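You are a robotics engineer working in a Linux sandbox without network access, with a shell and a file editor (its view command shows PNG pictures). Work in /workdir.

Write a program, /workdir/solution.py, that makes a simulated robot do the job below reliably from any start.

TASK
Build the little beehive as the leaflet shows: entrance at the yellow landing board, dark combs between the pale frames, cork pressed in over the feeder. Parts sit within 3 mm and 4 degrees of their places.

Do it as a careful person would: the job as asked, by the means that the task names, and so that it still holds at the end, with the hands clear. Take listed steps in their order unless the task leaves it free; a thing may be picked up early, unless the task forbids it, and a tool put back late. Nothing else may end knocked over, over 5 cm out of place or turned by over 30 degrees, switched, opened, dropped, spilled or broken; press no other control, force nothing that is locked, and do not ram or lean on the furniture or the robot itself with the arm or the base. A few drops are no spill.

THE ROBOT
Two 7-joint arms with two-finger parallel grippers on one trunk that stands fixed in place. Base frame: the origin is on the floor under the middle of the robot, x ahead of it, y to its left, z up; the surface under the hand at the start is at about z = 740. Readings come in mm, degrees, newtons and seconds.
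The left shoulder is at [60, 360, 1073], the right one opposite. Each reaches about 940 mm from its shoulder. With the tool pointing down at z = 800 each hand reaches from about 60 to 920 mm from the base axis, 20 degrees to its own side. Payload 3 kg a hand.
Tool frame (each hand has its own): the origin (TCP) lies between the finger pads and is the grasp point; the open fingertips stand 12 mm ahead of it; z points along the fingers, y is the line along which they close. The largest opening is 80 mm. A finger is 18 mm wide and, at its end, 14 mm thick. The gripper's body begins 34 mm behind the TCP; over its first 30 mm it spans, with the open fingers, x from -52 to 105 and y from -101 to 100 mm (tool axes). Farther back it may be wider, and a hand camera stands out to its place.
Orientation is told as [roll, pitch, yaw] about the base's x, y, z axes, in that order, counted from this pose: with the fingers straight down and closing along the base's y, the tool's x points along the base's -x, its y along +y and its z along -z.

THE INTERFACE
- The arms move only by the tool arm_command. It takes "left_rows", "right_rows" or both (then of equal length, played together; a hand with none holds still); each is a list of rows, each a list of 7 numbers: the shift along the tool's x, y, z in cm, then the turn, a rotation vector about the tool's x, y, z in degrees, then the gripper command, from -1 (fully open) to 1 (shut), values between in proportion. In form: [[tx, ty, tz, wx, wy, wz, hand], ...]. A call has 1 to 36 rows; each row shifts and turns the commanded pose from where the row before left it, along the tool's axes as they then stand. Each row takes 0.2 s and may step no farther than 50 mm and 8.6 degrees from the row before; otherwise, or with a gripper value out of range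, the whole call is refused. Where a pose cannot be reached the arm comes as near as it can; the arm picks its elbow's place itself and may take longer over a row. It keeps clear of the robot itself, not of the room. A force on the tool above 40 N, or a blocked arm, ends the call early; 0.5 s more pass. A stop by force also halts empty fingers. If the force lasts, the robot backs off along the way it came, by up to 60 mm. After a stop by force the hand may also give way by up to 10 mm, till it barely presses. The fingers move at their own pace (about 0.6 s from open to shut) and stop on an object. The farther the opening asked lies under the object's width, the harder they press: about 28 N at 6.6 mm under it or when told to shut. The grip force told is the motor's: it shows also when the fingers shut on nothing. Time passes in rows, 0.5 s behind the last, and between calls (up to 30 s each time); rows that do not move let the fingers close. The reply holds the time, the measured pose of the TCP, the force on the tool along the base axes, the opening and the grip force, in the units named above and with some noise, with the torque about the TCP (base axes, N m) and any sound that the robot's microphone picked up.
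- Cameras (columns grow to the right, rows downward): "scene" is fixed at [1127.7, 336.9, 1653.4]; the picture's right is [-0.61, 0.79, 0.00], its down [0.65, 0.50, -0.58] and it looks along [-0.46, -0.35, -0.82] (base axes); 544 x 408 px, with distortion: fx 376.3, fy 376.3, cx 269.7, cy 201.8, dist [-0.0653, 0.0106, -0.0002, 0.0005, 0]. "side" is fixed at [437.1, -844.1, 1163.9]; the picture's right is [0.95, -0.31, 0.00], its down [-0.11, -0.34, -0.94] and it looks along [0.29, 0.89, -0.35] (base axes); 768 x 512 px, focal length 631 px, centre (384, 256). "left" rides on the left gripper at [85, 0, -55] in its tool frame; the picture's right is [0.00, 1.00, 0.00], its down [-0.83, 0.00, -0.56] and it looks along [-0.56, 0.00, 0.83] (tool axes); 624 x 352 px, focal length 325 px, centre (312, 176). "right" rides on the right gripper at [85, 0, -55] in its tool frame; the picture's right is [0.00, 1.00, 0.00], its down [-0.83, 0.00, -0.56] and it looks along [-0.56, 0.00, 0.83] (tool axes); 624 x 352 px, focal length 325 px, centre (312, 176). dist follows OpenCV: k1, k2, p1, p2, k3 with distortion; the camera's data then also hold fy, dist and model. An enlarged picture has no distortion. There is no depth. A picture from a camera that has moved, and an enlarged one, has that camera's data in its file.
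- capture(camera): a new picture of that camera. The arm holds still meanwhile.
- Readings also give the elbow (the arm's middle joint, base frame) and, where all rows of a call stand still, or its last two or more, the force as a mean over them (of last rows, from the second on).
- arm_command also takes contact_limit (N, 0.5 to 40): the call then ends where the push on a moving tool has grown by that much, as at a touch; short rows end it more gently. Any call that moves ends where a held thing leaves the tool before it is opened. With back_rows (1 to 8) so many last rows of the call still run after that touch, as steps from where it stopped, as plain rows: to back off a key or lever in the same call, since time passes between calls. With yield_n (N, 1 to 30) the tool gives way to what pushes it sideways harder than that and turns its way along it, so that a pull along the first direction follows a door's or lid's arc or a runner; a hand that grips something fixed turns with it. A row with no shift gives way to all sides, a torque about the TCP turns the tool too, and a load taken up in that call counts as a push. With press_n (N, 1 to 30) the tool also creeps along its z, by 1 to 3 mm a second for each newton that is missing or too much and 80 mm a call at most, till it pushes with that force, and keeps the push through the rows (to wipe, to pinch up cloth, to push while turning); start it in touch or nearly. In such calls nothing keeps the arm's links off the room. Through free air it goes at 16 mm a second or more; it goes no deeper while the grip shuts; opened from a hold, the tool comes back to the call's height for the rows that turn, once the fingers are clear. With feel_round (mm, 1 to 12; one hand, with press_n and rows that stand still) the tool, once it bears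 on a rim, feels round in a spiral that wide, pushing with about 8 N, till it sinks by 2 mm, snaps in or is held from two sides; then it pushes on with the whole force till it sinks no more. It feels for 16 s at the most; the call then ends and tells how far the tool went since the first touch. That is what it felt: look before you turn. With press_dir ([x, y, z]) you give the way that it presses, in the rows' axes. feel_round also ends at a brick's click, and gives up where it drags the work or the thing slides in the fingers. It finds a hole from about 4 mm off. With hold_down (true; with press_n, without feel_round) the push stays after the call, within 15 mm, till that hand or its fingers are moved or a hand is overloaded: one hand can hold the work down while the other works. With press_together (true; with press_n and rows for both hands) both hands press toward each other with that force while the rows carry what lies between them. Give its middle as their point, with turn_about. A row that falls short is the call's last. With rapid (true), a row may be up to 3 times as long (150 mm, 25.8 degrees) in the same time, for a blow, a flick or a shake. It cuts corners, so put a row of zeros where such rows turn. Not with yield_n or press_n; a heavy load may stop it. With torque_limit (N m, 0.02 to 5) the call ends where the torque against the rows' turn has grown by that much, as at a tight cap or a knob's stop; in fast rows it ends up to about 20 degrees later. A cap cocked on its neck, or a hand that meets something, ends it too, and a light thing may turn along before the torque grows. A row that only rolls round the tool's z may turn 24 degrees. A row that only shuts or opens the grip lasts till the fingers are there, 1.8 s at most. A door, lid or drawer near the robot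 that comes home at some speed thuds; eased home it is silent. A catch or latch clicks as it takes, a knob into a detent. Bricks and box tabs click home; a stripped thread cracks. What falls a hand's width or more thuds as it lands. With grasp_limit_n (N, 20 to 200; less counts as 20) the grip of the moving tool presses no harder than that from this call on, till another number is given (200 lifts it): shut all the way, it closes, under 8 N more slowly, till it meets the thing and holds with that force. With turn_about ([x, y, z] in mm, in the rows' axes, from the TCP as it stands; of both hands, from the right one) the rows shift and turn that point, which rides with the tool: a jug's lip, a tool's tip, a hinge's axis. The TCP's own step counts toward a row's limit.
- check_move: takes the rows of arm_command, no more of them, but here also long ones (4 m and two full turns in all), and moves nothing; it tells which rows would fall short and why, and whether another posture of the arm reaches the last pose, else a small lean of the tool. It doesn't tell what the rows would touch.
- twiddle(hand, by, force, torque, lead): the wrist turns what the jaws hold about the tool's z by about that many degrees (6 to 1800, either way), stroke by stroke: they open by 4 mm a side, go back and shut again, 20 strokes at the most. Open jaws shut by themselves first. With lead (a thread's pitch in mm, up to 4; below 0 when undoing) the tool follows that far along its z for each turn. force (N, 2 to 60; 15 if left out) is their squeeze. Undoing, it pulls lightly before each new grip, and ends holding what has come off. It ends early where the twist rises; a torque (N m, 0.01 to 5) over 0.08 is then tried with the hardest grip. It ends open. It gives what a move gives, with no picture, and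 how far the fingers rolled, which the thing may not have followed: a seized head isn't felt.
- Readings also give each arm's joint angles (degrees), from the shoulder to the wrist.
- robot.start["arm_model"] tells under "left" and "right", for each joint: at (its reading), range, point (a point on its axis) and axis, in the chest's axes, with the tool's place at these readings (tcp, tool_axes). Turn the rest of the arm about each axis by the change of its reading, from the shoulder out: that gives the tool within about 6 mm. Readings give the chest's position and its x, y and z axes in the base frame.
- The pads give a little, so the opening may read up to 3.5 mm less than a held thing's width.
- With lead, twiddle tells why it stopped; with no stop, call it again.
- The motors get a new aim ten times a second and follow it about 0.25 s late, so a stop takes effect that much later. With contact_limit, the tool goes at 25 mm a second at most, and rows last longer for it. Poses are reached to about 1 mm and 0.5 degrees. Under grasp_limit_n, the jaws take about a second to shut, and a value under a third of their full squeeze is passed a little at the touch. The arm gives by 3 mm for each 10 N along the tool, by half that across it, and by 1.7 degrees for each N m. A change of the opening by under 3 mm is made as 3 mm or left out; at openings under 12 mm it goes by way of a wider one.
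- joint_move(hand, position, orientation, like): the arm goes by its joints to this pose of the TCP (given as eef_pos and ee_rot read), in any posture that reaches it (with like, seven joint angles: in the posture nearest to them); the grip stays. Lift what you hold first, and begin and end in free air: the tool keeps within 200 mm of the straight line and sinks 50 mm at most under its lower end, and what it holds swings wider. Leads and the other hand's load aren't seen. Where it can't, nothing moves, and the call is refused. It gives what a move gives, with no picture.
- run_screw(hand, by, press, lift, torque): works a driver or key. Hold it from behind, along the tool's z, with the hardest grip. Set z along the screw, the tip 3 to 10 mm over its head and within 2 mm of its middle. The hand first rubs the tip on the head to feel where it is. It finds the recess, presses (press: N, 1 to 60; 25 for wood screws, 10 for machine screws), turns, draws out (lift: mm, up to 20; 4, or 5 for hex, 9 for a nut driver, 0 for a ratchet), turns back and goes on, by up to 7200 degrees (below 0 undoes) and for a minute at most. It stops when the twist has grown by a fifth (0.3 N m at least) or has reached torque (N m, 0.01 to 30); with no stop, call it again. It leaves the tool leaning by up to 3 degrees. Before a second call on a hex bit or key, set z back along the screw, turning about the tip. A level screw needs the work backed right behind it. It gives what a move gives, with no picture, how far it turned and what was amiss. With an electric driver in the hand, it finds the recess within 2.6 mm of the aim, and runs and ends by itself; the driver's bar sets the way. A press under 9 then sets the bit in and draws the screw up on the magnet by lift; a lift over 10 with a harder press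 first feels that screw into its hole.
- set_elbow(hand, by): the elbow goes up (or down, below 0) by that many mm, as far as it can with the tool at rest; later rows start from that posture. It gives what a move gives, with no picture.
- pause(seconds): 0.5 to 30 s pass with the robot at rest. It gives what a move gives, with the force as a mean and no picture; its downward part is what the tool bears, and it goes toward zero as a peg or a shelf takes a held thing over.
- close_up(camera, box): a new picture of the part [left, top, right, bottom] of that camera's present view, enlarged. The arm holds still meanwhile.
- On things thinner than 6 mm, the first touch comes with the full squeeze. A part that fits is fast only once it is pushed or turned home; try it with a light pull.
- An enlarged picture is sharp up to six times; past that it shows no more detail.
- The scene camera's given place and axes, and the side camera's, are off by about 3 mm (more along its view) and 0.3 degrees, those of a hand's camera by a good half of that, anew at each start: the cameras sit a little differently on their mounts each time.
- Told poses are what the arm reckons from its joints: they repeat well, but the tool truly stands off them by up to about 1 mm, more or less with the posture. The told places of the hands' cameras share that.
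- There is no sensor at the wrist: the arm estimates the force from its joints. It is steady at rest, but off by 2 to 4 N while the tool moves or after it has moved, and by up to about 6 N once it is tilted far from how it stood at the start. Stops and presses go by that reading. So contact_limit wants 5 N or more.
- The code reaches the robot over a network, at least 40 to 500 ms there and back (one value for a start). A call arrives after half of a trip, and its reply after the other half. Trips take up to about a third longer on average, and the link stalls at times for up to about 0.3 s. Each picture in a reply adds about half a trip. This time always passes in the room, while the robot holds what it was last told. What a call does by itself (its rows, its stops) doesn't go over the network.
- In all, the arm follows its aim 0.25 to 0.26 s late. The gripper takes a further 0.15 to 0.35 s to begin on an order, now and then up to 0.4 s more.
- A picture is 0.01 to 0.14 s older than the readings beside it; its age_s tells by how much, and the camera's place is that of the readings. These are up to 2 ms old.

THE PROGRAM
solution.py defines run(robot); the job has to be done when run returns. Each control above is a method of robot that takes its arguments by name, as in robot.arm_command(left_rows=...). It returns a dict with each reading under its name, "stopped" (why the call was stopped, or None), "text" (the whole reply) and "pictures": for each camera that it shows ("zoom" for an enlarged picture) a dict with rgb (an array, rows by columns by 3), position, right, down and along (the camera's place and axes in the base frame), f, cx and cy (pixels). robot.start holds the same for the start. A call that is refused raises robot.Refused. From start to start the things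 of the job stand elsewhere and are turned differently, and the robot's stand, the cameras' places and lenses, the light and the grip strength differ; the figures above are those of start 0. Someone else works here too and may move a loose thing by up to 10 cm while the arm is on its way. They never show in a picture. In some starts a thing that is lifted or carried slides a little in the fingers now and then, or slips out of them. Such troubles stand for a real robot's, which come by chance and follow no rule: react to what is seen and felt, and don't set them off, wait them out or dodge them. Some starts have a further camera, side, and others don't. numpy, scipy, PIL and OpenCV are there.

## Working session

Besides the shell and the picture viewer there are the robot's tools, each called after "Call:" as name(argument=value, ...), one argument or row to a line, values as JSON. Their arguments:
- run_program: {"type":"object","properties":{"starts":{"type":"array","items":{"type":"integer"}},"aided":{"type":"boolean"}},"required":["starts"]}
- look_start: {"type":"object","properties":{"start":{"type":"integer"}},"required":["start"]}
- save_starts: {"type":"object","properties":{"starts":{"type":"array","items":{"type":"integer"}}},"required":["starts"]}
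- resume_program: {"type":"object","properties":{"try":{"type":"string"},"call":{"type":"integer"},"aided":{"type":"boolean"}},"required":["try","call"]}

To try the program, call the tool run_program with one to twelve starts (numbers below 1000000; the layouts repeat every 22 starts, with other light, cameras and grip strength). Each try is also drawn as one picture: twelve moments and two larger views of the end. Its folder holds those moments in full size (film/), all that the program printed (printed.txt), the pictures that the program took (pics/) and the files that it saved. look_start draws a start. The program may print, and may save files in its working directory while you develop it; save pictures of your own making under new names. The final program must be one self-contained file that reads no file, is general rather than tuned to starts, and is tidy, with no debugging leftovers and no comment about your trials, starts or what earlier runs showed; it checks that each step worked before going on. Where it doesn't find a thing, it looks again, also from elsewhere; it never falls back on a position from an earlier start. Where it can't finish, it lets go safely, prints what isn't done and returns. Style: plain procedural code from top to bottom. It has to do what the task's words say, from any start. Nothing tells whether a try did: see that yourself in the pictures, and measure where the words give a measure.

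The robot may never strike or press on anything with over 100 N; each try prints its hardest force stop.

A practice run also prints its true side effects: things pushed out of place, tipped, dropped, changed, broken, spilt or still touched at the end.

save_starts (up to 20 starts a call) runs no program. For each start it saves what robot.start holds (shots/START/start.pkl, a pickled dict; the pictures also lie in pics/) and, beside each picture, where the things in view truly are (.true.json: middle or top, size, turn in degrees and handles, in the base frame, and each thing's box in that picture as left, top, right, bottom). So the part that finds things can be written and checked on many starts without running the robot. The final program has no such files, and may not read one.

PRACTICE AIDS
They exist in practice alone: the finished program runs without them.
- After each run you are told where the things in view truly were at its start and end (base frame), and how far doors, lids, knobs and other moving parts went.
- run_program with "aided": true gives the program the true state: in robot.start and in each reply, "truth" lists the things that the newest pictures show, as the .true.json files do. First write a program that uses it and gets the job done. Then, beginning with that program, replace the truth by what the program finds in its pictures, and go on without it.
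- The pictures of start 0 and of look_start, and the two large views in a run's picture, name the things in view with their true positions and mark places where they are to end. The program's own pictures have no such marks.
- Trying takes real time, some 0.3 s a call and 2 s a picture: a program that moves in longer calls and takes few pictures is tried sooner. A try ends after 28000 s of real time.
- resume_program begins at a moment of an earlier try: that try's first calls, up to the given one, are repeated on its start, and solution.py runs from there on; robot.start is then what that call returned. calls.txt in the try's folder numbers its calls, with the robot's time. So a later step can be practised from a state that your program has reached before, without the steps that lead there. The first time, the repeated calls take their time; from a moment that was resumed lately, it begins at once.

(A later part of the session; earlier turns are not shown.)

```bash
cd /workdir && cat src/8_steps.py
```

```text
# ---------------------------------------------------------------- step 1: the floor

def plan_drag(ignore):
    """The floor's poses on a clear way to a place where both hands reach all of it, and the least gap on that way."""
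    start = np.r_[places["floor"][:2, 3], heading(places["floor"])]
    outline = shape_of("floor")["points"]
    outline = outline[outline[:, 2] < 20][::3] * (1, 1, 0) + (0, 0, 15)
    square = 90 * np.sign(start[2])
    shares = np.linspace(0, 1, 13)[1:, None]
    options = []
    for end in grid([645, 665, 685], np.arange(-30, 61, 10), square + np.array([-10, 0, 10])):
        for bend in (1, 0.4, 2.5):
            way = start + (end - start) * shares ** np.array([1, bend, bend])
            poses = twist(np.c_[way[:, :2], np.full(12, TABLE), np.zeros((12, 2)), way[:, 2]])
            room = gap(apply(poses, outline), ["floor", *ignore]).min(1)
            merit = (4 * min(room.min(), 12) + min(room[-1], 35) - 0.15 * abs(end[0] - 665) - 0.15 * abs(end[1] - 10)
                     - 0.3 * abs(end[2] - square + 10) - (bend != 1))
            options.append((merit, poses, room.min()))
    return max(options, key=lambda option: option[0])[1:]


def draw_near(robot, side, name, seats=()):
    """Takes the floor by a post and slides it toward the robot."""
    hand = hands[side]
    hand["grip"] = 1 - 50 / 40
    options = []
    for x, y, yaw, tilt in grid(both(95), both(65), both(90), [0, 10, 20, 30, 40]):
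        grasp = pose((x, y, 112), pitch=-tilt, yaw=yaw) @ DOWN
        T = places[name] @ grasp
        options.append((tilt + max(0, stretch(side, T @ shift(z=-70)) - 690) * 3 + abs(wrist_turn(side, T)) * 0.2
                        + 0.05 * norm(T[:3, 3] - shoulder(side)), grasp))
    grasp = min(options, key=lambda option: option[0])[1]
    travel(robot, side, drawn_in(side, places[name] @ grasp @ shift(z=-140)))
    if not (see_again(robot, side, name) and move(robot, side, places[name] @ grasp @ shift(z=-50))
            and confirm(name, look(robot, side))):
        raise Setback("the floor is not where it was")
    level(name)
    way = plan_drag([])[0]
    there = move(robot, side, places[name] @ grasp, step=8, contact_limit=12)
    try:
        if there and set_opening(robot, side, 0) and abs(hand["opening"] - 24) < 4:
            hand.update(holds=name, held=inv(grasp))
            move(robot, side, *(way @ grasp), step=9)
    finally:
        hand["holds"] = None
        astray.discard(name)
        set_opening(robot, side, 50)
        move(robot, side, hand["aim"] @ shift(z=-50), step=15)
        level(name)
    if apart(places[name], way[-1])[0] > 15:
        raise Setback("the floor did not come along")


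def prepare_floor(robot):
    calibrate(robot, "left", "cover", (-140, -60, 30))
    travel(robot, "left", viewpoint("left", middle("cork"), 270, -30))
    if not confirm("cork", look(robot, "left")):
        locate(robot, "left", "cork")
    attempt(robot, set_aside, "left", "cover")
    if plan_drag([])[1] < 6 and plan_drag(["cork"])[1] > plan_drag([])[1]:
        attempt(robot, set_aside, "left", "cork")
    attempt(robot, draw_near, "left", "floor")
    calibrate(robot, "left", "floor", (60, 0, -70, -140))
    stand_back(robot, "left")
    calibrate(robot, "right", "floor", (-140, -70, 60, 0))


# ---------------------------------------------------------------- watching the hive

IN_HAND = np.array([10, 0.4, 10, 0.15, 8, 0.4])     # a flat part, which may slide between the pads
BY_KNOB = np.array([3, 3, 5, 4, 4, 3])


def watch(robot, side, yaw, slant):
    """Sends the other hand to where its camera sees the hive and what this hand holds over it."""
    hands[OTHER[side]]["grip"] = -1.0
    goal = viewpoint(OTHER[side], apply(places["floor"], (0, 0, 150)), 500, yaw * SIGN[side], slant)
    if apart(goal, hands[OTHER[side]]["aim"])[0] > 30:
        travel(robot, OTHER[side], goal, TABLE + 340)


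def measure(robot, side, name, likely, doubt, others):
    """Measures the hive, and a part in or over it, in pictures of both hands. Tells whether the part was seen.

    likely() gives the part's likeliest pose and others() those that it may have gone to, once the hive is measured.
    """
    corners = np.r_[apply(places["floor"], grid(both(107), both(77), [70, 125])),
                    apply(places[name], grid(*shape_of(name)["bounds"].T))]
    views = [look(robot, side), look_closely(robot, OTHER[side], corners)]
    eye_doubts = {side: EYE_DOUBT, OTHER[side]: 2 * EYE_DOUBT}
    if not see_hive(views[1]):
        found = find_hive(look(robot, OTHER[side]))
        raise Setback("the hive has moved" if found else "the hive is not to be seen")
    level("floor")
    floor = places["floor"]
    move_hive(*fit_together(views, [("floor", floor, HIVE, floor)], (5, 4, 3, 2), eye_doubts))
    T, share = track(name, likely(), views, doubt, others(), places[name])
    if share > 0.4:
        hive, T = fit_together(views, [("floor", floor, HIVE, places["floor"]), (name, likely(), doubt, T)],
                               (3, 2, 1.5), eye_doubts)
        move_hive(hive)
        places[name] = T
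    trace("measure", name, untwist(inv(likely()) @ T), share, "each", [edge_share(n, U, [v]) for n, U in ((name, T), ("floor", places["floor"])) for v in views], places["floor"])
    return share > 0.4


def see_held(robot, side):
    """Measures how the part sits in the fingers, where it may have slid or swung."""
    hand = hands[side]
    name = hand["holds"]
    if kind(name) == "long wall" and hand["opening"] < 12:      # the pads have left the rail
        hand["taken"][1, 3] = 0
    slides = grid(np.arange(-12, 13, 1.5), [0], np.arange(-6, 27, 1.5), [0], np.arange(-24, 25, 1.5), [0])
    if not measure(robot, side, name, lambda: hand["tool"] @ hand["taken"], BY_KNOB if name in ROUND else IN_HAND,
                   lambda: hand["tool"] @ twist(slides) @ hand["taken"]):
        raise Setback(f"no clear view of the {name} in the hand")
    hand["held"] = inv(hand["tool"]) @ places[name]


def hover(robot, side, seat, height):
    """Brings the held part over its seat, and measures both the hive and how the part sits in the fingers."""
    for up in (height + 25, height):
        travel(robot, side, carry(side, places["floor"] @ shift(z=up) @ seat), CLEAR_Z + 20 if up > height else TABLE)
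        see_held(robot, side)


def check_seat(robot, side, name, seat):
    """Looks whether a part that has been let go sits in its place."""
    astray.add(name)
    travel(robot, side, raised(hands[side]["aim"], CLEAR_Z + 30))
    places[name] = places["floor"] @ seat
    jams = grid([0], [0], np.arange(0, 100, 1.5), [0], np.arange(-9, 9.1, 1.5), [0])
    seen = measure(robot, side, name, lambda: places["floor"] @ seat, np.array([5, 5, 20, 0.7, 5, 3]),
                   lambda: places["floor"] @ seat @ twist(jams))
    trace("seat", name, off_seat(name, seat))
    if not seen or off_seat(name, seat) > 3.5:
        raise Setback(f"the {name} does not sit in its place")
    astray.discard(name)
    built[name] = seat


def settle(robot, side, T, tip):
    """Brings the held part to T, closely at its point tip."""
    hand = hands[side]
    move(robot, side, carry(side, T), step=12, rest=2)
    for _ in range(3):
        miss = apply(T, tip) - apply(places[hand["holds"]], tip)
        if norm(miss) < 0.6:
            break
        move(robot, side, shift(*0.8 * miss) @ hand["aim"], rest=2)


def bring(robot, side, name, seats):
    """Sees to it that the hand holds the part, and gives the seat that suits the wrist best."""
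    if not hands[side]["holds"]:
        take(robot, side, name, [places["floor"] @ seat for seat in seats])
    return min(seats, key=lambda seat: abs(wrist_turn(side, carry(side, places["floor"] @ seat))))


# ---------------------------------------------------------------- steps 2 to 7: walls and frames

def ease_in(robot, side, mouth, corner, stages, **options):
    """Works the held part into its opening by way of one lower corner. Tells whether it met no stop.

    With the part at mouth, that corner is level with the rim. A stage gives the corner's offsets toward its
    own end, toward its own face and upward, and the part's tilts toward that end and that face.
    """
    end, face = np.sign(corner[:2])

    def at(along, across, up, tip, tilt):
        return mouth @ pose(corner + (end * along, face * across, up), -face * tilt, end * tip) @ shift(*-corner)

    settle(robot, side, at(*stages[0]), corner)
    error = shift(*(hands[side]["aim"] - carry(side, at(*stages[0])))[:3, 3] * 0.5)
    path = []
    for a, b in zip(np.array(stages[:-1], float), np.array(stages[1:], float)):
        count = int(np.ceil(abs((b - a) / (1, 1, 1.2, 0.6, 3)).max()))
        path += [error @ carry(side, at(*a + (b - a) * (k + 1) / count)) for k in range(count)]
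        path += path[-1:]
    return follow(robot, side, path, **options)


def toward_shoulder(side, T):
    """The sign of a part's face that looks toward the shoulder."""
    return np.sign(T[:3, 1] @ (shoulder(side) - T[:3, 3]))


def fit_wall(robot, side, name, seats):
    watch(robot, side, 25 if name in LONG_WALLS else 60, 60)
    seat = bring(robot, side, name, seats)
    hover(robot, side, seat, 120)
    mouth = places["floor"] @ shift(z=105) @ seat
    corner = np.array([shape_of(name)["bounds"][1, 0], 4.5 * toward_shoulder(side, mouth), -105])
    tip = np.degrees(3 / corner[0])
    if not ease_in(robot, side, mouth, corner,
                   [(-2, -2, 4, tip, 25), (-2, -2, -2, tip, 25), (1.5, -2, -2, tip, 25), (1.2, -2, -2, 0, 25),
                    (1.0, 0.6, -2, 0, 25), (0.8, 1, -3, 0, 10), (0.5, 0.8, -6, 0, 0), (0.2, 0.3, -14, 0, 0)],
                   contact_limit=10):
        raise Setback(f"the {name} met a post")
    see_held(robot, side)
    miss = untwist(inv(seat) @ in_hive(name))
    trace("entered", miss)
    if miss[2] > 96 or abs(miss[:2]).max() > 5:
        raise Setback(f"the {name} missed its grooves")
    move(robot, side, shift(z=-miss[2]) @ hands[side]["aim"], step=5, contact_limit=10)
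    trace("down", untwist(inv(seat) @ in_hive(name)))
    if in_hive(name)[2, 3] > seat[2, 3] + 25:
        raise Setback(f"the {name} jammed in its grooves")
    let_go(robot, side)
    check_seat(robot, side, name, seat)


def fit_frame(robot, side, name, seats):
    watch(robot, side, 70, 52)
    seat = bring(robot, side, name, seats)
    hover(robot, side, seat, 112)
    if not move(robot, side, carry(side, places["floor"] @ shift(z=29) @ seat), step=5, contact_limit=8):
        raise Setback(f"the {name} met something in the hive")
    see_held(robot, side)
    inward = -np.sign(seat[0, 3] * seat[0, 1]) * (name == "feeder")
    across = 1.2 * abs(inward)
    ease_in(robot, side, places["floor"] @ shift(z=19) @ seat, np.array([60.5, 1e-3 * (inward or 1), -10]),
            [(-1.5, across, 4, 2.5, 0), (-1.5, across, -2.5, 2.5, 0), (0.8, across, -2.5, 2.5, 0),
             (0.8, across, -3.5, 0, 0), (0.2, across, -9, 0, 0)], contact_limit=8)
    see_held(robot, side)
    miss = untwist(inv(seat) @ in_hive(name))
    trace("entered", miss)
    if miss[2] > 14 or abs(miss[:2]).max() > 5 or abs(miss[4]) > 3:
        raise Setback(f"the {name} did not go between the walls")
    let_go(robot, side, 4.5)
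    check_seat(robot, side, name, seat)


# ---------------------------------------------------------------- steps 8 to 10: cover, cork and roof

def fit_lid(robot, side, name, seats):
    height = {"cover": 6, "roof": 18}[name]     # how far the lid goes down into or over the hive
    watch(robot, side, 50, 58)
    seat = bring(robot, side, name, seats)
    hover(robot, side, seat, height + 10)
    settle(robot, side, places["floor"] @ shift(z=height + 3) @ seat, np.zeros(3))
    move(robot, side, shift(z=-height - 4) @ hands[side]["aim"], step=1.5, contact_limit=7)
    trace("down", untwist(inv(seat) @ in_hive(name)))
    if in_hive(name)[2, 3] > seat[2, 3] + 4:
        raise Setback(f"the {name} did not go down")
    let_go(robot, side)
    check_seat(robot, side, name, seat)


def press_home(robot, side, T):
    """Presses with shut fingers at T, harder and harder. Tells whether something snapped in."""
    move(robot, side, shift(z=6) @ T, step=10)
    for depth in range(6, 34, 3):
        went = move(robot, side, shift(z=-depth) @ T, step=1, rest=3)
        snapped = "snap" in hands[side]["heard"]
        if snapped or not went:
            break
    move(robot, side, shift(z=30) @ T, step=10)
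    return snapped


def set_cork_in(robot, side, name, seats):
    hand = hands[side]
    watch(robot, side, 50, 58)
    seat = bring(robot, side, name, seats)
    travel(robot, side, carry(side, places["floor"] @ shift(z=69) @ seat))
    for up in (23, 8):
        see_held(robot, side)
        hole = apply(fit("cover", places["cover"], [look(robot, side)], HIVE)[0], (64, 0, 12))
        move(robot, side, shift(*hole + (0, 0, up) - places[name][:3, 3]) @ hand["aim"], rest=2)
    settle(robot, side, shift(*hole + (0, 0, 2) - places[name][:3, 3]) @ places[name], np.zeros(3))
    move(robot, side, shift(z=-14) @ hand["aim"], step=1, contact_limit=8)
    trace("cork", places[name][:3, 3] - hole, hand["force"])
    if places[name][2, 3] > hole[2] - 5:
        raise Setback("the cork missed its hole")
    let_go(robot, side)
    places[name] = shift(*hole - (0, 0, 11))


def fit_cork(robot, side, name, seats):
    if hands[side]["holds"] or off_seat(name, seats[0]) > 5:
        set_cork_in(robot, side, name, seats)
    astray.add(name)
    yaw, hole = -45 * SIGN[side], apply(places[name], (0, 0, 11))
    on_top = pose(hole + (0, 0, 26.5), yaw=yaw) @ DOWN
    set_opening(robot, side, 0)
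    travel(robot, side, shift(z=20) @ on_top)
    if not press_home(robot, side, on_top) and not press_home(robot, side, on_top):
        print("The cork has had the hardest push, but was not heard to snap in.")
    set_opening(robot, side, 60)
    travel(robot, side, viewpoint(side, hole, 200, yaw, 55))
    places[name], share = fit(name, places["floor"] @ seats[0], [look(robot, side)], np.array([3, 3, 5, 1, 1, 0.01]))
    trace("seat", name, off_seat(name, seats[0]), share)
    if share < SURE or off_seat(name, seats[0]) > 3:
        raise Setback("the cork does not sit in its hole")
    astray.discard(name)
    built[name] = seats[0]


# ---------------------------------------------------------------- the whole job

def steps():
    """The leaflet's steps from the second on: how, with which hand, which part, and its seats in the floor's axes."""
    walls = sorted(LONG_WALLS, key=lambda name: places[name][0, 3])
    grooves = sorted([pose((0, -66, 125)), pose((0, 66, 125), yaw=180)], key=lambda seat: (places["floor"] @ seat)[0, 3])
    return [*((fit_wall, "left", name, [seat]) for name, seat in zip(walls, grooves)),
            *((fit_wall, "left", name, [pose((x, 0, 125), yaw=yaw) for yaw in both(90)])
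              for name, x in (("entrance wall", -96), ("vent wall", 96))),
            *((fit_frame, "right", name, [pose((x, 0, 116), yaw=yaw) for yaw in both(90)])
              for name, x in zip(FRAMES, (64, 0, -32, 32, -64))),
            (fit_lid, "left", "cover", [pose((0, 0, 119))]),
            (fit_cork, "left", "cork", [pose((64, 0, 120), yaw=yaw) for yaw in range(0, 360, 30)]),
            (fit_lid, "right", "roof", [pose((0, 0, 113), yaw=yaw) for yaw in (0, 180)])]


def build(robot):
    stand_back(robot, "left")
    survey(robot, "right", ["roof"] + FRAMES)
    stand_back(robot, "right")
    survey(robot, "left", ["cover", "floor"] + WALLS + ["cork"])
    note_stand("frame stand", FRAMES)
    note_stand("wall stand", WALLS)
    prepare_floor(robot)
    for step in steps():
        attempt(robot, *step)


def run(robot):
    for side in SIGN:
        hands[side] = {"mount": np.zeros(6), "gain": np.ones(3), "calibrated": False, "grip": -1.0, "holds": None, "failed": [],
                       "arm": arm_of(robot.start, side)}
    note(robot.start)
    for hand in hands.values():
        hand["aim"] = hand["tool"]
    try:
        build(robot)
    except (GiveUp, Setback, robot.Refused) as trouble:
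        print(f"Stopped: {trouble}")
    for side in SIGN:
        try:
            put_away(robot, side)
            stand_back(robot, side)
        except (GiveUp, Setback, robot.Refused) as trouble:
            print(f"The {side} arm is not back: {trouble}")
    undone = [name for name in PARTS if name not in built]
    print("Not fitted: " + ", ".join(undone) if undone else "The hive is built.")
```

```bash
cd /workdir && cat src/7_recover.py
```

```text
# ---------------------------------------------------------------- getting a fallen part back

def pinch(axis, width, xs, ys, zs):
    """Places where the fingers can close on a part along one of its axes."""
    turn = {"x": pose(yaw=90), "y": np.eye(4), "z": pose(roll=90)}[axis]
    return [(shift(*point) @ turn, width) for point in grid(xs, ys, zs)]


def frame_pinches(width):
    """By its faces, or by a lug of its top bar."""
    return (pinch("y", width, [-20, 20], [0], [-8, -81]) + pinch("y", width, both(42), [0], [-12, -45, -81])
            + pinch("z", 10, both(61), [0], [-5]))


SHORT_WALL_PINCHES = pinch("y", 9, both(45), [0], [-13, -52, -85]) + pinch("y", 9, [0], [0], [-13, -86])
PINCHES = {"long wall": (pinch("y", 16, [-74, -32, 32, 74], [3.5], [-20]) + pinch("y", 9, [-75, -30, 30, 75], [0], [-91])
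                         + pinch("y", 9, both(75), [0], [-55]) + pinch("z", 22, [-48, -16, 16, 48], [9], [-20])),
           "entrance wall": SHORT_WALL_PINCHES + pinch("x", 36.5, both(40.25), [0], [-106.3]), "vent wall": SHORT_WALL_PINCHES,
           "feeder": frame_pinches(24), "comb": frame_pinches(15.6),
           "pale frame": frame_pinches(15.6) + pinch("z", 10, [-25, 0, 25], both(6.2), [-5]),
           "cover": (pinch("x", 26, [0], [0], [26]) + pinch("y", 26, [0], [0], [26])
                     + pinch("z", 6, both(97), [-50, 0, 50], [9]) + pinch("z", 6, [-70, 0, 70], both(72), [9])),
           "cork": ([(pose((0, 0, z), yaw=yaw), 30) for z, yaw in grid([13, 19], np.arange(0, 180, 15))]
                    + pinch("z", 25, [0], [0], [12.5])),
           "roof": pinch("y", 16, [-100, -50, 0, 50, 100], [0], [74])}
sought = []         # parts whose recovery waits till another is out of the way
TOO_HARD = 300      # the cost above which a way is not tried
EDGE_LINE = TABLE_X[0] + 23     # a flat part whose middle is here can be taken by what overhangs the table

# The fingers may go round a part askew, as it will turn to the pads when they shut. An entry gives the tool's turn,
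# how much wider than the part the fingers open, and a price.
ENTRIES = sorted([(pose(roll=roll, yaw=yaw), share * (PLAY + 0.3 * np.hypot(roll, yaw)), 2.5 * np.hypot(roll, yaw) + 70 * (1 - share))
                  for roll, yaw, share in grid([0, -10, 10, -22, 22, -36, 36], [0, -22, 22], [1, 0.5])], key=lambda entry: entry[2])


def entry_costs(side, name, grasps, width, entry):
    """For each grasp of a part where it lies: what it costs to get there, endlessly much if the hand would meet something."""
    askew, play, price = entry
    tools, points, chart = places[name] @ grasps @ askew, hand_points(width + play), relief([name], 2)
    sound = np.flatnonzero(lean(tools) < 100)
    for ground, back in ((chart, 0), (chart, 20), (chart, 40), (relief([], 2), 60)):
        sound = sound[height_over(ground, apply(tools[sound], points - (0, 0, back))).min(1) > 1]
    around = apply(grasps[sound] @ askew, np.r_[points, points - (0, 0, 15)])
    sound = sound[np.all([(around @ planes[:, :3].T - planes[:, 3]).max(2).min(1) > 1
                          for planes in shape_of(name)["solids"]], axis=0)]
    costs = np.full(len(grasps), np.inf)
    costs[sound] = price + effort(side, tools[sound])
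    return costs


def proper_grasps(name):
    """The grasps with which a part can go to its seat, and a price for each."""
    slides = np.zeros((1, 3)) if name in ROUND else grid([0, -15, 15, -30, 30], [0], [0, 6 if name in WALLS else 4])
    return (shifts(slides)[:, None] @ grasps(name)).reshape(-1, 4, 4), np.repeat(abs(slides) @ (1, 1, 3), len(grasps(name)))


def proper_grasp(side, name, seats):
    """A grasp of the part as it lies with which it can go straight to a seat, its width and the entry, if there is one."""
    (options, prices), width = proper_grasps(name), HOLDS[kind(name)][2]
    entries = [entry for entry in ENTRIES if name not in ROUND or np.allclose(entry[0], np.eye(4))]     # round things stay askew
    costs = prices + [entry_costs(side, name, options, width, entry) for entry in entries]
    if seats:
        costs += np.min([effort(side, places["floor"] @ seat @ options) for seat in seats], axis=0)
    entry, best = np.unravel_index(costs.argmin(), costs.shape)
    trace("proper", costs.min(), options[best], *entries[entry])
    return (options[best], width, entries[entry]) if costs.min() < TOO_HARD else None


def seize(robot, side, name, grasp, width, entry):
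    """Takes a part that lies anyhow, by the given grasp."""
    hand, T = hands[side], places[name] @ grasp @ entry[0]
    hand["failed"].append(T)
    hand["grip"] = 1 - (width + entry[1]) / 40
    reach(robot, side, T @ shift(z=-60), T, drawn_in(side, shift(z=60) @ T))
    if not move(robot, side, T @ shift(z=-32), step=5, rest=2, contact_limit=8):
        raise Setback(f"the hand met something on its way to the {name}")
    miss = (T @ shift(z=-32) - hand["tool"])[:3, 3]
    if not move(robot, side, shift(*0.7 * miss) @ T, step=3, contact_limit=7):
        short = apart(hand["tool"], T)[0]
        move(robot, side, hand["aim"] @ shift(z=-1 if short < 4 else -50), step=10)
        if short >= 4:
            raise Setback(f"the hand met something at the {name}")
    close_on(robot, side, name, grasp, width)
    rise(robot, side, CLEAR_Z + 40, step=25)
    hand["failed"].pop()


def rests(name):
    """The ways in which a part stands firmly by itself: its pose on the table, and what it costs to go on from there."""
    ups = [((0, 0, 1), 0)]
    if name == "cork":
        ups += [((*way, 0), 90) for way in ring(1, sides=12)]
    return [(stood(name, shift(*-shape_of(name)["bounds"].mean(0)), up), price) for up, price in ups]


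def release_for(side, name, grasp, width):
    """The best tool pose at which to stand down a part that is held by the grasp, and its cost."""
    spots = twist(grid(np.arange(580, 820, 25), np.arange(140, 670, 30) * SIGN[side], [0], [0], [0], np.arange(0, 360, 30)))
    best, charts = (np.inf, None), [relief([name], margin) for margin in (4, 20, 50)]
    for rest, price in rests(name):
        if lean(rest @ grasp) > 95 or price > best[0]:
            continue
        points = apply(spots @ rest, shape_of(name)["points"][::3])
        cramped = [(points[..., 2] - height_over(chart, points) != TABLE).any(1) for chart in charts]
        tools = spots @ rest @ grasp
        hand = np.concatenate([hand_points(width + PLAY) - (0, 0, back) for back in (0, 50)])
        free = np.flatnonzero(~cramped[0] & (points[..., 0].min(1) > TABLE_X[0] + 10))
        free = free[height_over(charts[0], apply(tools[free], hand)).min(1) > 2]
        cost = (price + effort(side, tools[free]) + 25 * np.sum(cramped, axis=0)[free]
                + 0.7 * np.maximum(0, 650 - points[free, :, 0].min(1)) + 0.2 * np.maximum(0, 200 - abs(tools[free, 1, 3] - middle(name)[1])))
        if cost.min(initial=np.inf) < best[0]:
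            best = cost.min(), tools[free][cost.argmin()]
    return best


def second_grasps(name, grasp, width):
    """The proper grasps, priced by the room that they leave to a hand which has the part by the given grasp."""
    options, prices = proper_grasps(name)
    points = hand_points(HOLDS[kind(name)][2] + PLAY)
    points = apply(inv(grasp) @ options, np.r_[points, points - (0, 0, 30)])
    room = np.min([(points @ planes[:, :3].T - planes[:, 3]).max(2).min(1)
                   for planes in hand_solids(width + PLAY) + CAMERA_SOLIDS], axis=0)
    return options, np.where(room > 15, prices + 2 * np.maximum(0, 45 - room), np.inf)


def makeshift(side, name):
    """A pinch of the part as it lies, its width and the entry, if there is one from which the part can be got upright.

    Also gives where to stand the part down, unless it is better passed to the other hand.
    """
    ways = np.array([pose(pitch=pitch) @ pose(yaw=yaw) @ shift(z=-back)
                     for pitch, yaw, back in grid(np.arange(0, 360, 7.5), (0, 180), (0, 3, 6, 9))])
    passing = 50 if name not in ("cork", "roof") and hands[OTHER[side]]["calibrated"] else np.inf
    standing, best = rests(name), (TOO_HARD, None)
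    for entry in ENTRIES:
        options = []
        for place, width in PINCHES[kind(name)]:
            prices = entry_costs(side, name, place @ ways, width, entry) + 4 * norm(ways[:, :3, 3], axis=1) + 0.1 * norm(place[:2, 3])
            for price, grasp in zip(prices[prices < best[0]], place @ ways[prices < best[0]]):
                passed = price + passing + second_grasps(name, grasp, width)[1].min()
                best = min(best, (passed, (grasp, width, entry, None)), key=lambda way: way[0])
                options += [(price + more + 0.8 * lean(rest @ grasp), price, grasp, width)
                            for rest, more in standing if lean(rest @ grasp) < 95]
        for least, price, grasp, width in sorted(options, key=lambda option: option[0])[:10]:
            if least < best[0]:
                cost, release = release_for(side, name, grasp, width)
                best = min(best, (price + cost, (grasp, width, entry, release)), key=lambda way: way[0])
        if best[0] < 130 + entry[2]:
            break
    trace("makeshift", best[0], *((best[1][0], *best[1][2], best[1][3]) if best[1] else ()))
    return best[1]


def meeting(side):
    """Where a hand is to hold out its part, and the grasp by which the other hand is to take it."""
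    hand, count = hands[side], 20000
    name, dice = hand["holds"], np.random.default_rng(len(hand["failed"]))
    options, prices = second_grasps(name, inv(hand["held"]), hand["opening"])
    chosen, centres = dice.integers(len(options), size=count), dice.uniform((600, -60, 1040), (720, 60, 1100), (count, 3))
    parts = (shifts(centres) @ turns(Rotation.random(count, dice).as_rotvec(degrees=True))
             @ shift(*-shape_of(name)["bounds"].mean(0)))
    tools = {side: parts @ inv(hand["held"]), OTHER[side]: parts @ options[chosen]}
    leverage = abs(np.cross(centres - tools[side][:, :3, 3], tools[side][:, :3, 1])[:, 2])
    prices = prices[chosen] + 0.3 * leverage
    for each, T in tools.items():
        prices += 60 * T[:, 1, 2] * SIGN[each] + 40 * np.maximum(0, -T[:, 0, 2]) + 2 * np.maximum(0, lean(T) - 85)
    best = np.argsort(prices)[:250]
    prices = prices[best] + sum(effort(each, T[best]) for each, T in tools.items())
    if prices.min() > TOO_HARD:
        raise Setback(f"the hands cannot meet at the {name}")
    trace("meeting", prices.min(), *(T[best[prices.argmin()]] @ DOWN for T in tools.values()), options[chosen[best[prices.argmin()]]])
    return tools[side][best[prices.argmin()]], options[chosen[best[prices.argmin()]]]


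def hand_over(robot, side):
    """Passes the held part to the other hand, which takes it by a proper grasp."""
    giver, other, taker = hands[side], OTHER[side], hands[OTHER[side]]
    name = giver["holds"]
    width = HOLDS[kind(name)][2]
    swings = twist(grid(np.arange(-6, 7, 2), [0], np.arange(-6, 7, 2), [0], np.arange(-50, 51, 1.5), [0]))
    for _ in range(4):
        T, grasp = meeting(side)
        before = T @ giver["held"] @ grasp @ shift(z=-80)
        giver["failed"].append(T)
        taker["grip"] = 1 - (width + PLAY) / 40
        reach(robot, other, shift(y=-130 * SIGN[side]) @ before)
        reach(robot, side, shift(y=130 * SIGN[side]) @ T)
        if move(robot, side, T, step=25) and move(robot, other, before, step=25):
            was = places[name]
            seen, share = track(name, was, [look(robot, other)], LOOSE / 2, giver["tool"] @ swings @ giver["held"])
            trace("offered", untwist(inv(was) @ seen), share)
            if share > SURE:
                giver["held"], goal = inv(giver["tool"]) @ seen, seen @ grasp
            if (share > SURE and apart(was, seen)[1] < 10 and move(robot, other, goal @ shift(z=-32), step=10, rest=2)
                    and move(robot, other, goal, step=4, contact_limit=7)):
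                set_opening(robot, other, 0)
                if abs(taker["opening"] - width) < 4:
                    break
                set_opening(robot, other, width + PLAY)
        move(robot, other, before, shift(y=-130 * SIGN[side]) @ before, step=20)
        move(robot, side, shift(y=130 * SIGN[side]) @ T, step=20)
    else:
        raise Setback(f"the {name} did not pass to the other hand")
    taker.update({"holds": name, "held": inv(grasp), "taken": inv(grasp), "taken at": giver["taken at"] @ giver["held"] @ grasp})
    let_go(robot, side, PLAY)
    move(robot, side, shift(y=130 * SIGN[side]) @ T @ shift(z=-50), step=20)
    move(robot, other, shift(y=-130 * SIGN[side]) @ goal, step=20)
    straighten(robot, side)


def stand_down(robot, side, release):
    """Sets the held part on the table with the tool about at release, and lets it go."""
    hands[side]["failed"].append(release)
    reach(robot, side, shift(z=40) @ release, release, release @ shift(z=-50))
    if move(robot, side, shift(z=6) @ release, step=5, rest=0, contact_limit=7):
        move(robot, side, shift(z=-10) @ release, step=1.5, contact_limit=5)
    move(robot, side, shift(z=0.3) @ hands[side]["tool"], rest=2)
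    let_go(robot, side, PLAY)
    move(robot, side, hands[side]["aim"] @ shift(z=-25), step=10, rest=0)
    hands[side]["failed"].pop()


def put_away(robot, side):
    """Stands the part that a hand holds on a free spot of the table, or else where it came from."""
    hand = hands[side]
    for tries in range(6):
        if hand["holds"]:
            astray.add(hand["holds"])
            release = release_for(side, hand["holds"], inv(hand["held"]), hand["opening"])[1]
            try:
                stand_down(robot, side, hand["taken at"] if release is None or tries > 3 else release)
            except Setback as setback:
                print(f"Setback: {setback}")
    if hand["holds"]:
        raise GiveUp(f"there is no way to put the {hand['holds']} down")


def slide_ways(side, name, chart):
    """Ways to slide a part till it overhangs the table's edge, the best first: rows of motions in the base frame, and their lengths."""
    dice, centre, count = np.random.default_rng(len(hands[side]["failed"])), middle(name), 3000
    ys, leads, rolls = grid(np.arange(60, 640, 15) * SIGN[side], (-30, -15, 0, 15, 30), both(90)).T
    ends = (shifts(np.c_[np.full(len(ys), TABLE_X[0] - 15), ys, np.full(len(ys), TABLE)]) @ turns(np.outer(leads, (0, 0, 1)))
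            @ pose(pitch=-90) @ turns(np.outer(rolls, (0, 0, 1))) @ DOWN)
    prices = effort(side, ends) + 0.5 * abs(leads)
    chosen, turn = dice.choice(np.flatnonzero(prices < np.inf), count), dice.normal(0, 30, count) * dice.integers(0, 3, count)
    corners = apply(turns(np.outer(turn, (0, 0, 1))), apply(places[name], grid(*shape_of(name)["bounds"].T)) - centre)
    foremost = corners[np.arange(count), corners[..., 0].argmin(1)]
    goals = np.c_[np.maximum(EDGE_LINE, TABLE_X[0] - 45 - foremost[:, 0]) - centre[0],
                  ys[chosen] - 0.7 * foremost[:, 1] - centre[1], turn]
    vias = goals * dice.random((count, 3)) + dice.normal(size=goals.shape) * (60, 60, 20) * dice.integers(0, 2, (count, 1))
    vias[:count // 5] = goals[:count // 5] / 2
    shares = np.linspace(0, 1, 13)[1:, None]
    ways = np.concatenate([vias[:, None] * shares, vias[:, None] + (goals - vias)[:, None] * shares], 1)
    motions = twist(np.insert(ways, [2, 2, 2], 0, axis=2) + (*centre, 0, 0, 0)) @ shift(*-centre)
    points = apply(motions @ places[name], shape_of(name)["points"][::7])
    height = height_over(chart, points)
    steps = norm(np.diff(ways, axis=1, prepend=0), axis=2)
    blocked = (height < -3).sum(2) + 0.1 * (points[..., 2] - height > TABLE + 1).sum(2)
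    cost = prices[chosen] + 0.2 * abs(turn) + (steps * (0.1 + 0.6 * blocked)).sum(1)
    cost[((ways[..., 0] + centre[0]).min(1) < min(EDGE_LINE, centre[0]) - 1) | (norm(goals, axis=1) < 20)] = np.inf
    best = np.argsort(cost)[:60]
    trace("ways", cost[best[0]], goals[best[0]], vias[best[0]], blocked[best[0]])
    return motions[best], steps[best].cumsum(1)


def touches_on(name, opening):
    """Tool poses with both fingertips on the upper face of a wall or frame, and how poor each is."""
    T, bounds = places[name], shape_of(name)["bounds"]
    face = T @ shift(0, np.sign(T[2, 1]) * -bounds[0, 1], bounds[0, 2] / 2)
    x, z, yaw, pitch = grid([0, -12, 12, -35, 35], [0, -12, 12, -30, 30], np.arange(0, 360, 22.5), [0, -20, 20, -38, 38]).T
    touches = (shifts(apply(face, np.c_[x, 0 * x, z])) @ turns(np.outer(yaw, (0, 0, 1))) @ turns(np.outer(pitch, (0, 1, 0)))
               @ DOWN @ shift(z=-12))
    tips = apply(touches, grid([0], both(opening / 2 + 4), [12]))
    drops = (tips - face[:3, 3]) @ face[:3, 1] / face[2, 1]
    under = apply(inv(face), tips - drops[..., None] * (0, 0, 1))[..., [0, 2]]
    on_face = (abs(under) < (bounds[1, 0] - 10 * (name in FRAMES) - 3, -bounds[0, 2] / 2 - 3)).all((1, 2))
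    touches = shifts(np.outer(9 * np.sin(np.radians(abs(pitch))) - drops.min(1), (0, 0, 1))) @ touches
    return touches[on_face], (np.hypot(x, z) + 3 * np.ptp(drops, axis=1) + 0.4 * abs(pitch))[on_face]


def plan_slide(side, name):
    """For a way to the table's edge: the fingers' opening, the tool's poses along its first stretch, and what the part sweeps."""
    chart, slope = relief([name], 4), angle_of(abs(places[name][2, 1]))
    if name not in WALLS + FRAMES or slope > 55 or middle(name)[2] > TABLE + 70:
        return None
    most = 260 if slope < 8 and middle(name)[2] < TABLE + 16 else 70
    starts = {}
    for opening in (80, 30):
        touches, prices = touches_on(name, opening)
        clear = np.flatnonzero(height_over(chart, apply(touches, hand_points(opening))).min(1) > -1)
        prices = prices[clear] + effort(side, touches[clear])
        best = np.argsort(prices)[:min(150, np.sum(prices < TOO_HARD))]
        starts[opening] = touches[clear[best]], prices[best]
    for motions, lengths in zip(*slide_ways(side, name, chart)):
        count, options = max(1, np.sum(lengths <= most)), []
        for opening, (touches, prices) in starts.items():
            tools = np.r_[[np.eye(4)], motions[:count]][:, None] @ touches
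            sound = (stretch(side, tools) < LONGEST - 4) & (abs(wrist_turn(side, tools)) < 155)
            sound &= height_over(chart, apply(tools, hand_points(opening))).min(2) > -1
            sound &= apply(tools, grid([0], both(opening / 2), [12]))[..., 0].min(2) > TABLE_X[0]
            poor = prices + (opening < 80) * (10 + abs(heading(motions[count - 1])))
            options += [(200 * lengths[far - 1] / lengths[count - 1] - poor[k], opening, tools[:far + 1, k])
                        for k, far in enumerate(sound.cumprod(0).sum(0) - 1)
                        if far > 0 and lengths[far - 1] >= min(25, lengths[count - 1])]
        if options:
            return *max(options, key=lambda option: option[0])[1:], apply(motions @ places[name], shape_of(name)["points"])
    return None


def slide(robot, side, name, opening, tools):
    """Presses the open fingertips on a wall or frame and slides it, briskly enough for them not to creep on it."""
    hand = hands[side]
    trace("slide", opening, tools[0], tools[-1])
    hand["grip"] = 1 - opening / 40
    hand["failed"].append(tools[0])
    reach(robot, side, shift(z=35) @ tools[0], *tools[::-4][::-1])
    move(robot, side, shift(z=4) @ tools[0], step=6, contact_limit=7)
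    tools = tools @ inv(tools[0]) @ hand["aim"]
    fine = [T for A, B in zip(tools, tools[1:]) for T in line(A, B, 1, 0.7)]
    path = [tools[0]] * 8
    for T, onward in zip(fine, fine[1:]):
        if max(np.divide(apart(path[-1], onward), (13, 8.4))) > 1 and len(path) < 33:
            path.append(T)
    path += [T] * 2 if len(path) < 33 else path[-1:] * 2
    follow(robot, side, path, press_n=12, press_dir=(-path[0][2, :3]).tolist())
    move(robot, side, shift(z=45) @ hand["aim"], step=10, rest=2)
    hand["aim"], places[name] = hand["tool"], path[-1] @ inv(path[0]) @ places[name]
    hand["failed"].pop()


def plan_nudge(side, name):
    """The tool's pose behind a part and the way to push it, toward where it has the most room."""
    dice, count = np.random.default_rng(len(hands[side]["failed"])), 6000
    points, chart, whole = apply(places[name], shape_of(name)["points"]), relief([name], 2), relief([], 2)
    ways = turns(grid([0], [0], direction(places[name][:3, 0]) + np.arange(0, 360, 22.5)))[:, :3, 0]
    crowding = np.array([400 * np.mean([height_over(chart, points + ahead * way) < -3 for ahead in (20, 40)])
                         + 100 * np.mean(height_over(relief([name], 60), points + 40 * way) < -3)
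                         + 0.5 * abs(middle(name)[0] + 40 * way[0] - 700) for way in ways])
    for _ in range(6):
        chosen = dice.integers(len(ways), size=count)
        tips = dice.choice(points, count) + dice.uniform((-6, -6, -9), (6, 6, -5), (count, 3))
        tools = (shifts(tips - 25 * ways[chosen]) @ turns(dice.uniform(-1, 1, (count, 3)) * (40, 40, 0))
                 @ turns(dice.uniform(0, 360, (count, 1)) * (0, 0, 1)) @ DOWN @ shift(z=-12))
        prices = crowding[chosen] + abs(np.cross(tips - middle(name), ways[chosen])[:, 2]) + 0.5 * lean(tools)
        best = np.argsort(prices)
        for ground, ahead in ((whole, 0), (chart, 20), (chart, 40), (chart, 55)):
            best = best[height_over(ground, apply(tools[best], hand_points(0)) + ahead * ways[chosen[best], None]).min(1) > 1]
        prices = prices[best[:100]] + effort(side, tools[best[:100]])
        trace("nudges", prices.min(initial=np.inf))
        if prices.min(initial=np.inf) < TOO_HARD:
            return tools[best[prices.argmin()]], ways[chosen[best[prices.argmin()]]]
    return None


def nudge(robot, side, T, way):
    """Pushes with the shut fingers from T."""
    trace("nudge", T, way)
    hands[side]["grip"] = 1.0
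    hands[side]["failed"].append(T)
    reach(robot, side, shift(z=40) @ T, T)
    if move(robot, side, T, step=5, contact_limit=7):
        move(robot, side, shift(*55 * way) @ T, step=4, contact_limit=10)
    move(robot, side, shift(*(0, 0, 45) - 4 * way) @ hands[side]["aim"], step=10)


def hindrance(side, name, points, within):
    """The loose part that comes nearest to the points, if it is within that distance and there is room for it elsewhere."""
    gaps = {other: gap(points, set(places) - {other}).min() for other in PARTS if other not in [name, *built, *sought]}
    for other in sorted(gaps, key=gaps.get):
        if gaps[other] < within and release_for(side, other, grasps(other)[0], HOLDS[kind(other)][2])[0] < TOO_HARD:
            return other
    return None


def clear_away(robot, side, name, seats=()):
    stand_back(robot, OTHER[side])
    if not hands[side]["holds"]:
        take(robot, side, name, [places[name]])
    put_away(robot, side)


def shift_about(robot, side, name, tries):
    """Does something toward a grasp of a part that offers none."""
    way = plan_slide(side, name)
    other = hindrance(side, name, *((way[2], 0) if way else (apply(places[name], shape_of(name)["points"]), 45)))
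    trace("hindrance", other)
    if not way and (tries < 2 or not other) and (push := plan_nudge(side, name)):
        nudge(robot, side, *push)
    elif other:
        sought.append(name)
        attempt(robot, clear_away, nearer_hand(side, middle(other)), other)
        sought.pop()
    elif way:
        slide(robot, side, name, *way[:2])
    else:
        raise GiveUp(f"the {name} lies where it cannot be taken")


def recover(robot, side, name, seats):
    """Gets a part that lies astray into a hand, unless it is in its seat. Gives that hand."""
    if name == "floor":
        raise GiveUp("the floor is not to be found")
    for hand in hands.values():
        hand["failed"] = []
    for tries in range(25):
        try:
            for each in SIGN:
                put_away(robot, each)
            rise(robot, side, step=20)
            side = locate(robot, side, name, seats)
            seat = min(seats, key=lambda seat: off_seat(name, seat), default=None)
            if seats and off_seat(name, seat) < 2.5:
                if name != "cork":      # which is still to be pressed
                    built[name] = seat
                break
            if way := proper_grasp(side, name, seats):
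                seize(robot, side, name, *way)
                break
            if way := makeshift(side, name):
                seize(robot, side, name, *way[:3])
                if way[3] is None:
                    hand_over(robot, side)
                    side = OTHER[side]
                    break
                stand_down(robot, side, way[3])
            else:
                shift_about(robot, side, name, tries)
        except Setback as setback:
            print(f"Setback: {setback}")
    else:
        raise GiveUp(f"the {name} could not be got back")
    astray.discard(name)
    straighten(robot, side)
    return side


def attempt(robot, step, side, name, seats=()):
    """Does a step with a part, and begins it anew after a setback."""
    for again in range(8):
        try:
            if name in astray:
                side = recover(robot, side, name, seats)
            elif again:
                rise(robot, side, step=12)
            if name not in built:
                step(robot, side, name, seats)
            return
        except Setback as setback:
            print(f"Setback: {setback}")
    raise GiveUp(f"the {name} gave too many setbacks")
```

```bash
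cd /workdir && cat src/9_dev.py final.py build.sh loop.sh rec.sh lg.sh; ls runs | tail -20; df -h . | tail -1
```

```text
CALLS = [0]
HOOK = [None]
INJECT = {}     # dev only: part -> number of carried rows after which the fingers are opened, to practise recovery
SNAPS = {}


def trace(tag, *args):
    def show(a):
        if isinstance(a, np.ndarray) and a.shape == (4, 4):
            return str(np.r_[a[:3, 3], Rotation.from_matrix(a[:3, :3]).as_euler("xyz", degrees=True)].round(1))
        if isinstance(a, list) and a and isinstance(a[0], dict):
            return ""
        if isinstance(a, (np.ndarray, list)):
            return str(np.round(a, 2))
        return f"{a:.2f}" if isinstance(a, (float, np.floating)) else str(a)
    import warnings
    warnings.simplefilter("ignore")
    np.set_printoptions(suppress=True, linewidth=200)
    if tag == "follow":
        side, reply, n = args
        h = hands[side]
        sound = [l for l in reply["text"].split("\n") if any(k in l for k in ("sound", "heard", "thud", "click", "microphone"))]
        print(f"  #{CALLS[0]} t{reply['time']} {side[0]} n{n}", show(h["tool"] @ DOWN), "err", untwist(inv(h["aim"]) @ h["tool"]).round(1),
              "F", h["force"], "w", h["opening"], (reply["stopped"] or "")[:80], *sound)
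    else:
        print(f"#{CALLS[0]}", tag, *map(show, args))
    if tag == "locate":
        import copy
        SNAPS[("locate", CALLS[0])] = (args[0], args[1], args[2], snapshot())
    if HOOK[0]:
        HOOK[0](tag, args)


def snapshot():
    import copy
    return copy.deepcopy({"places": places, "hands": hands, "built": built, "astray": astray, "waited": waited})


_recover, _attempt = recover, attempt


def recover(robot, side, name, seats):
    print(f"#{CALLS[0]} RECOVER {name}")
    SNAPS[("recover", CALLS[0])] = (side, name, seats, snapshot())
    return _recover(robot, side, name, seats)


def attempt(robot, step, side, name, seats=()):
    print(f"#{CALLS[0]} STEP {name}")
    SNAPS[("step", CALLS[0])] = (side, name, seats, snapshot())
    return _attempt(robot, step, side, name, seats)


class Counted:
    def __init__(self, robot):
        self.robot, self.log = robot, []

    def raw(self, name, kw):
        try:
            r = getattr(self.robot, name)(**kw)
        except self.robot.Refused as e:
            self.log.append((name, {"refused": str(e), "pictures": {}}))
            CALLS[0] += 1
            raise
        CALLS[0] += 1
        self.log.append((name, {**r, "pictures": {k: {q: v for q, v in p.items() if q != "rgb"} for k, p in r.get("pictures", {}).items()}}))
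        return r

    def __getattr__(self, name):
        if name in ("start", "Refused"):
            return getattr(self.robot, name)

        def call(**kw):
            for side, hand in hands.items():
                rows = kw.get(side + "_rows")
                if name == "arm_command" and rows and hand["holds"] in INJECT:
                    left = INJECT[hand["holds"]]
                    INJECT[hand["holds"]] -= len(rows)
                    if left < len(rows):
                        del INJECT[hand["holds"]]
                        rows = (rows + [[0.0] * 7] * 4)[:min(left + 4, 36)]
                        rows = [r[:6] + [1.0 if k < left else 1 - (hand["opening"] + 24) / 40] for k, r in enumerate(rows)]
                        print(f"#{CALLS[0]} INJECT {hand['holds']}")
                        self.raw(name, {side + "_rows": rows})
                        return {**self.raw(name, {side + "_rows": [[0.0] * 6 + [1.0]]}), "stopped": "injected"}
            return self.raw(name, kw)
        return call


_run = run


def run(robot):
    import pickle
    counted = Counted(robot)
    try:
        _run(counted)
    except Exception:
        import traceback
        print(traceback.format_exc())
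    print(" " * 2400)
    if not getattr(robot, "__dict__", {}).get("replay"):
        pickle.dump(({k: v for k, v in robot.start.items() if k != "pictures"}, counted.log), open("replies.pkl", "wb"))
        pickle.dump(SNAPS, open("snaps.pkl", "wb"))
import ast, glob
text = "".join(open(f).read() for f in sorted(glob.glob("src/[1-8]*.py")))
drop = set()
for node in ast.walk(ast.parse(text)):
    if isinstance(node, ast.Expr) and isinstance(node.value, ast.Call) and getattr(node.value.func, "id", "") == "trace":
        drop |= set(range(node.lineno, node.end_lineno + 1))
lines = [l for k, l in enumerate(text.split("\n"), 1) if k not in drop]
open("solution.py", "w").write("\n".join(lines).rstrip() + "\n")
cat src/[1-9]*.py > solution.py; python3 -c "import solution"
#!/bin/sh
# loop.sh RUN CALL PART COUNT SEED: from a step snapshot, drops PART again and again and recovers it; saves cases.pkl
cat > exp/loop.py <<F
RUN, CALL, PART, COUNT, SEED = "$1", $2, "$3", $4, $5
F
cat exp/loopbody.py >> exp/loop.py
sh mkexp.sh loop
#!/bin/sh
grep -E "PLAN|INJECT|Setback|RECOVER|Stopped|Traceback|Error|locate|proper|makeshift|ways|slide|nudge|hindrance|neighbour|refused|not back| seat " runs/$1/printed.txt | sed -E 's/(ways [0-9.]*) .*/\1/; s/ +/ /g; s/\. / /g' | awk -v f=${2:-0} '{n=substr($1,2)+0; if (n>=f) on=1; if (on) print}' | grep -v " seat " | cut -c1-${3:-170}
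#!/bin/sh
# lg.sh RUN from to
grep -v " option " runs/$1/printed.txt | sed -E 's/ +/ /g; s/\. / /g; s/ t[0-9.]+ / /; s/\[ /[/g; s/ \]/]/g' | awk -v f=$2 -v t=$3 '{s=$1; if (substr(s,1,1)=="#") n=substr(s,2)+0; if (n>=f && n<=t && NF>0) print}' | cut -c1-${4:-175}
040_start72
040_start73
040_start74
040_start75
041_start73
041_start75
042_start53
042_start55
042_start60
042_start66
042_start75
043_start1029
043_start1030
043_start1031
043_start1032
043_start1033
043_start1043
044_start75
045_start66
046_start66
/dev/vda        252G  2.1G   80G   3% /
```

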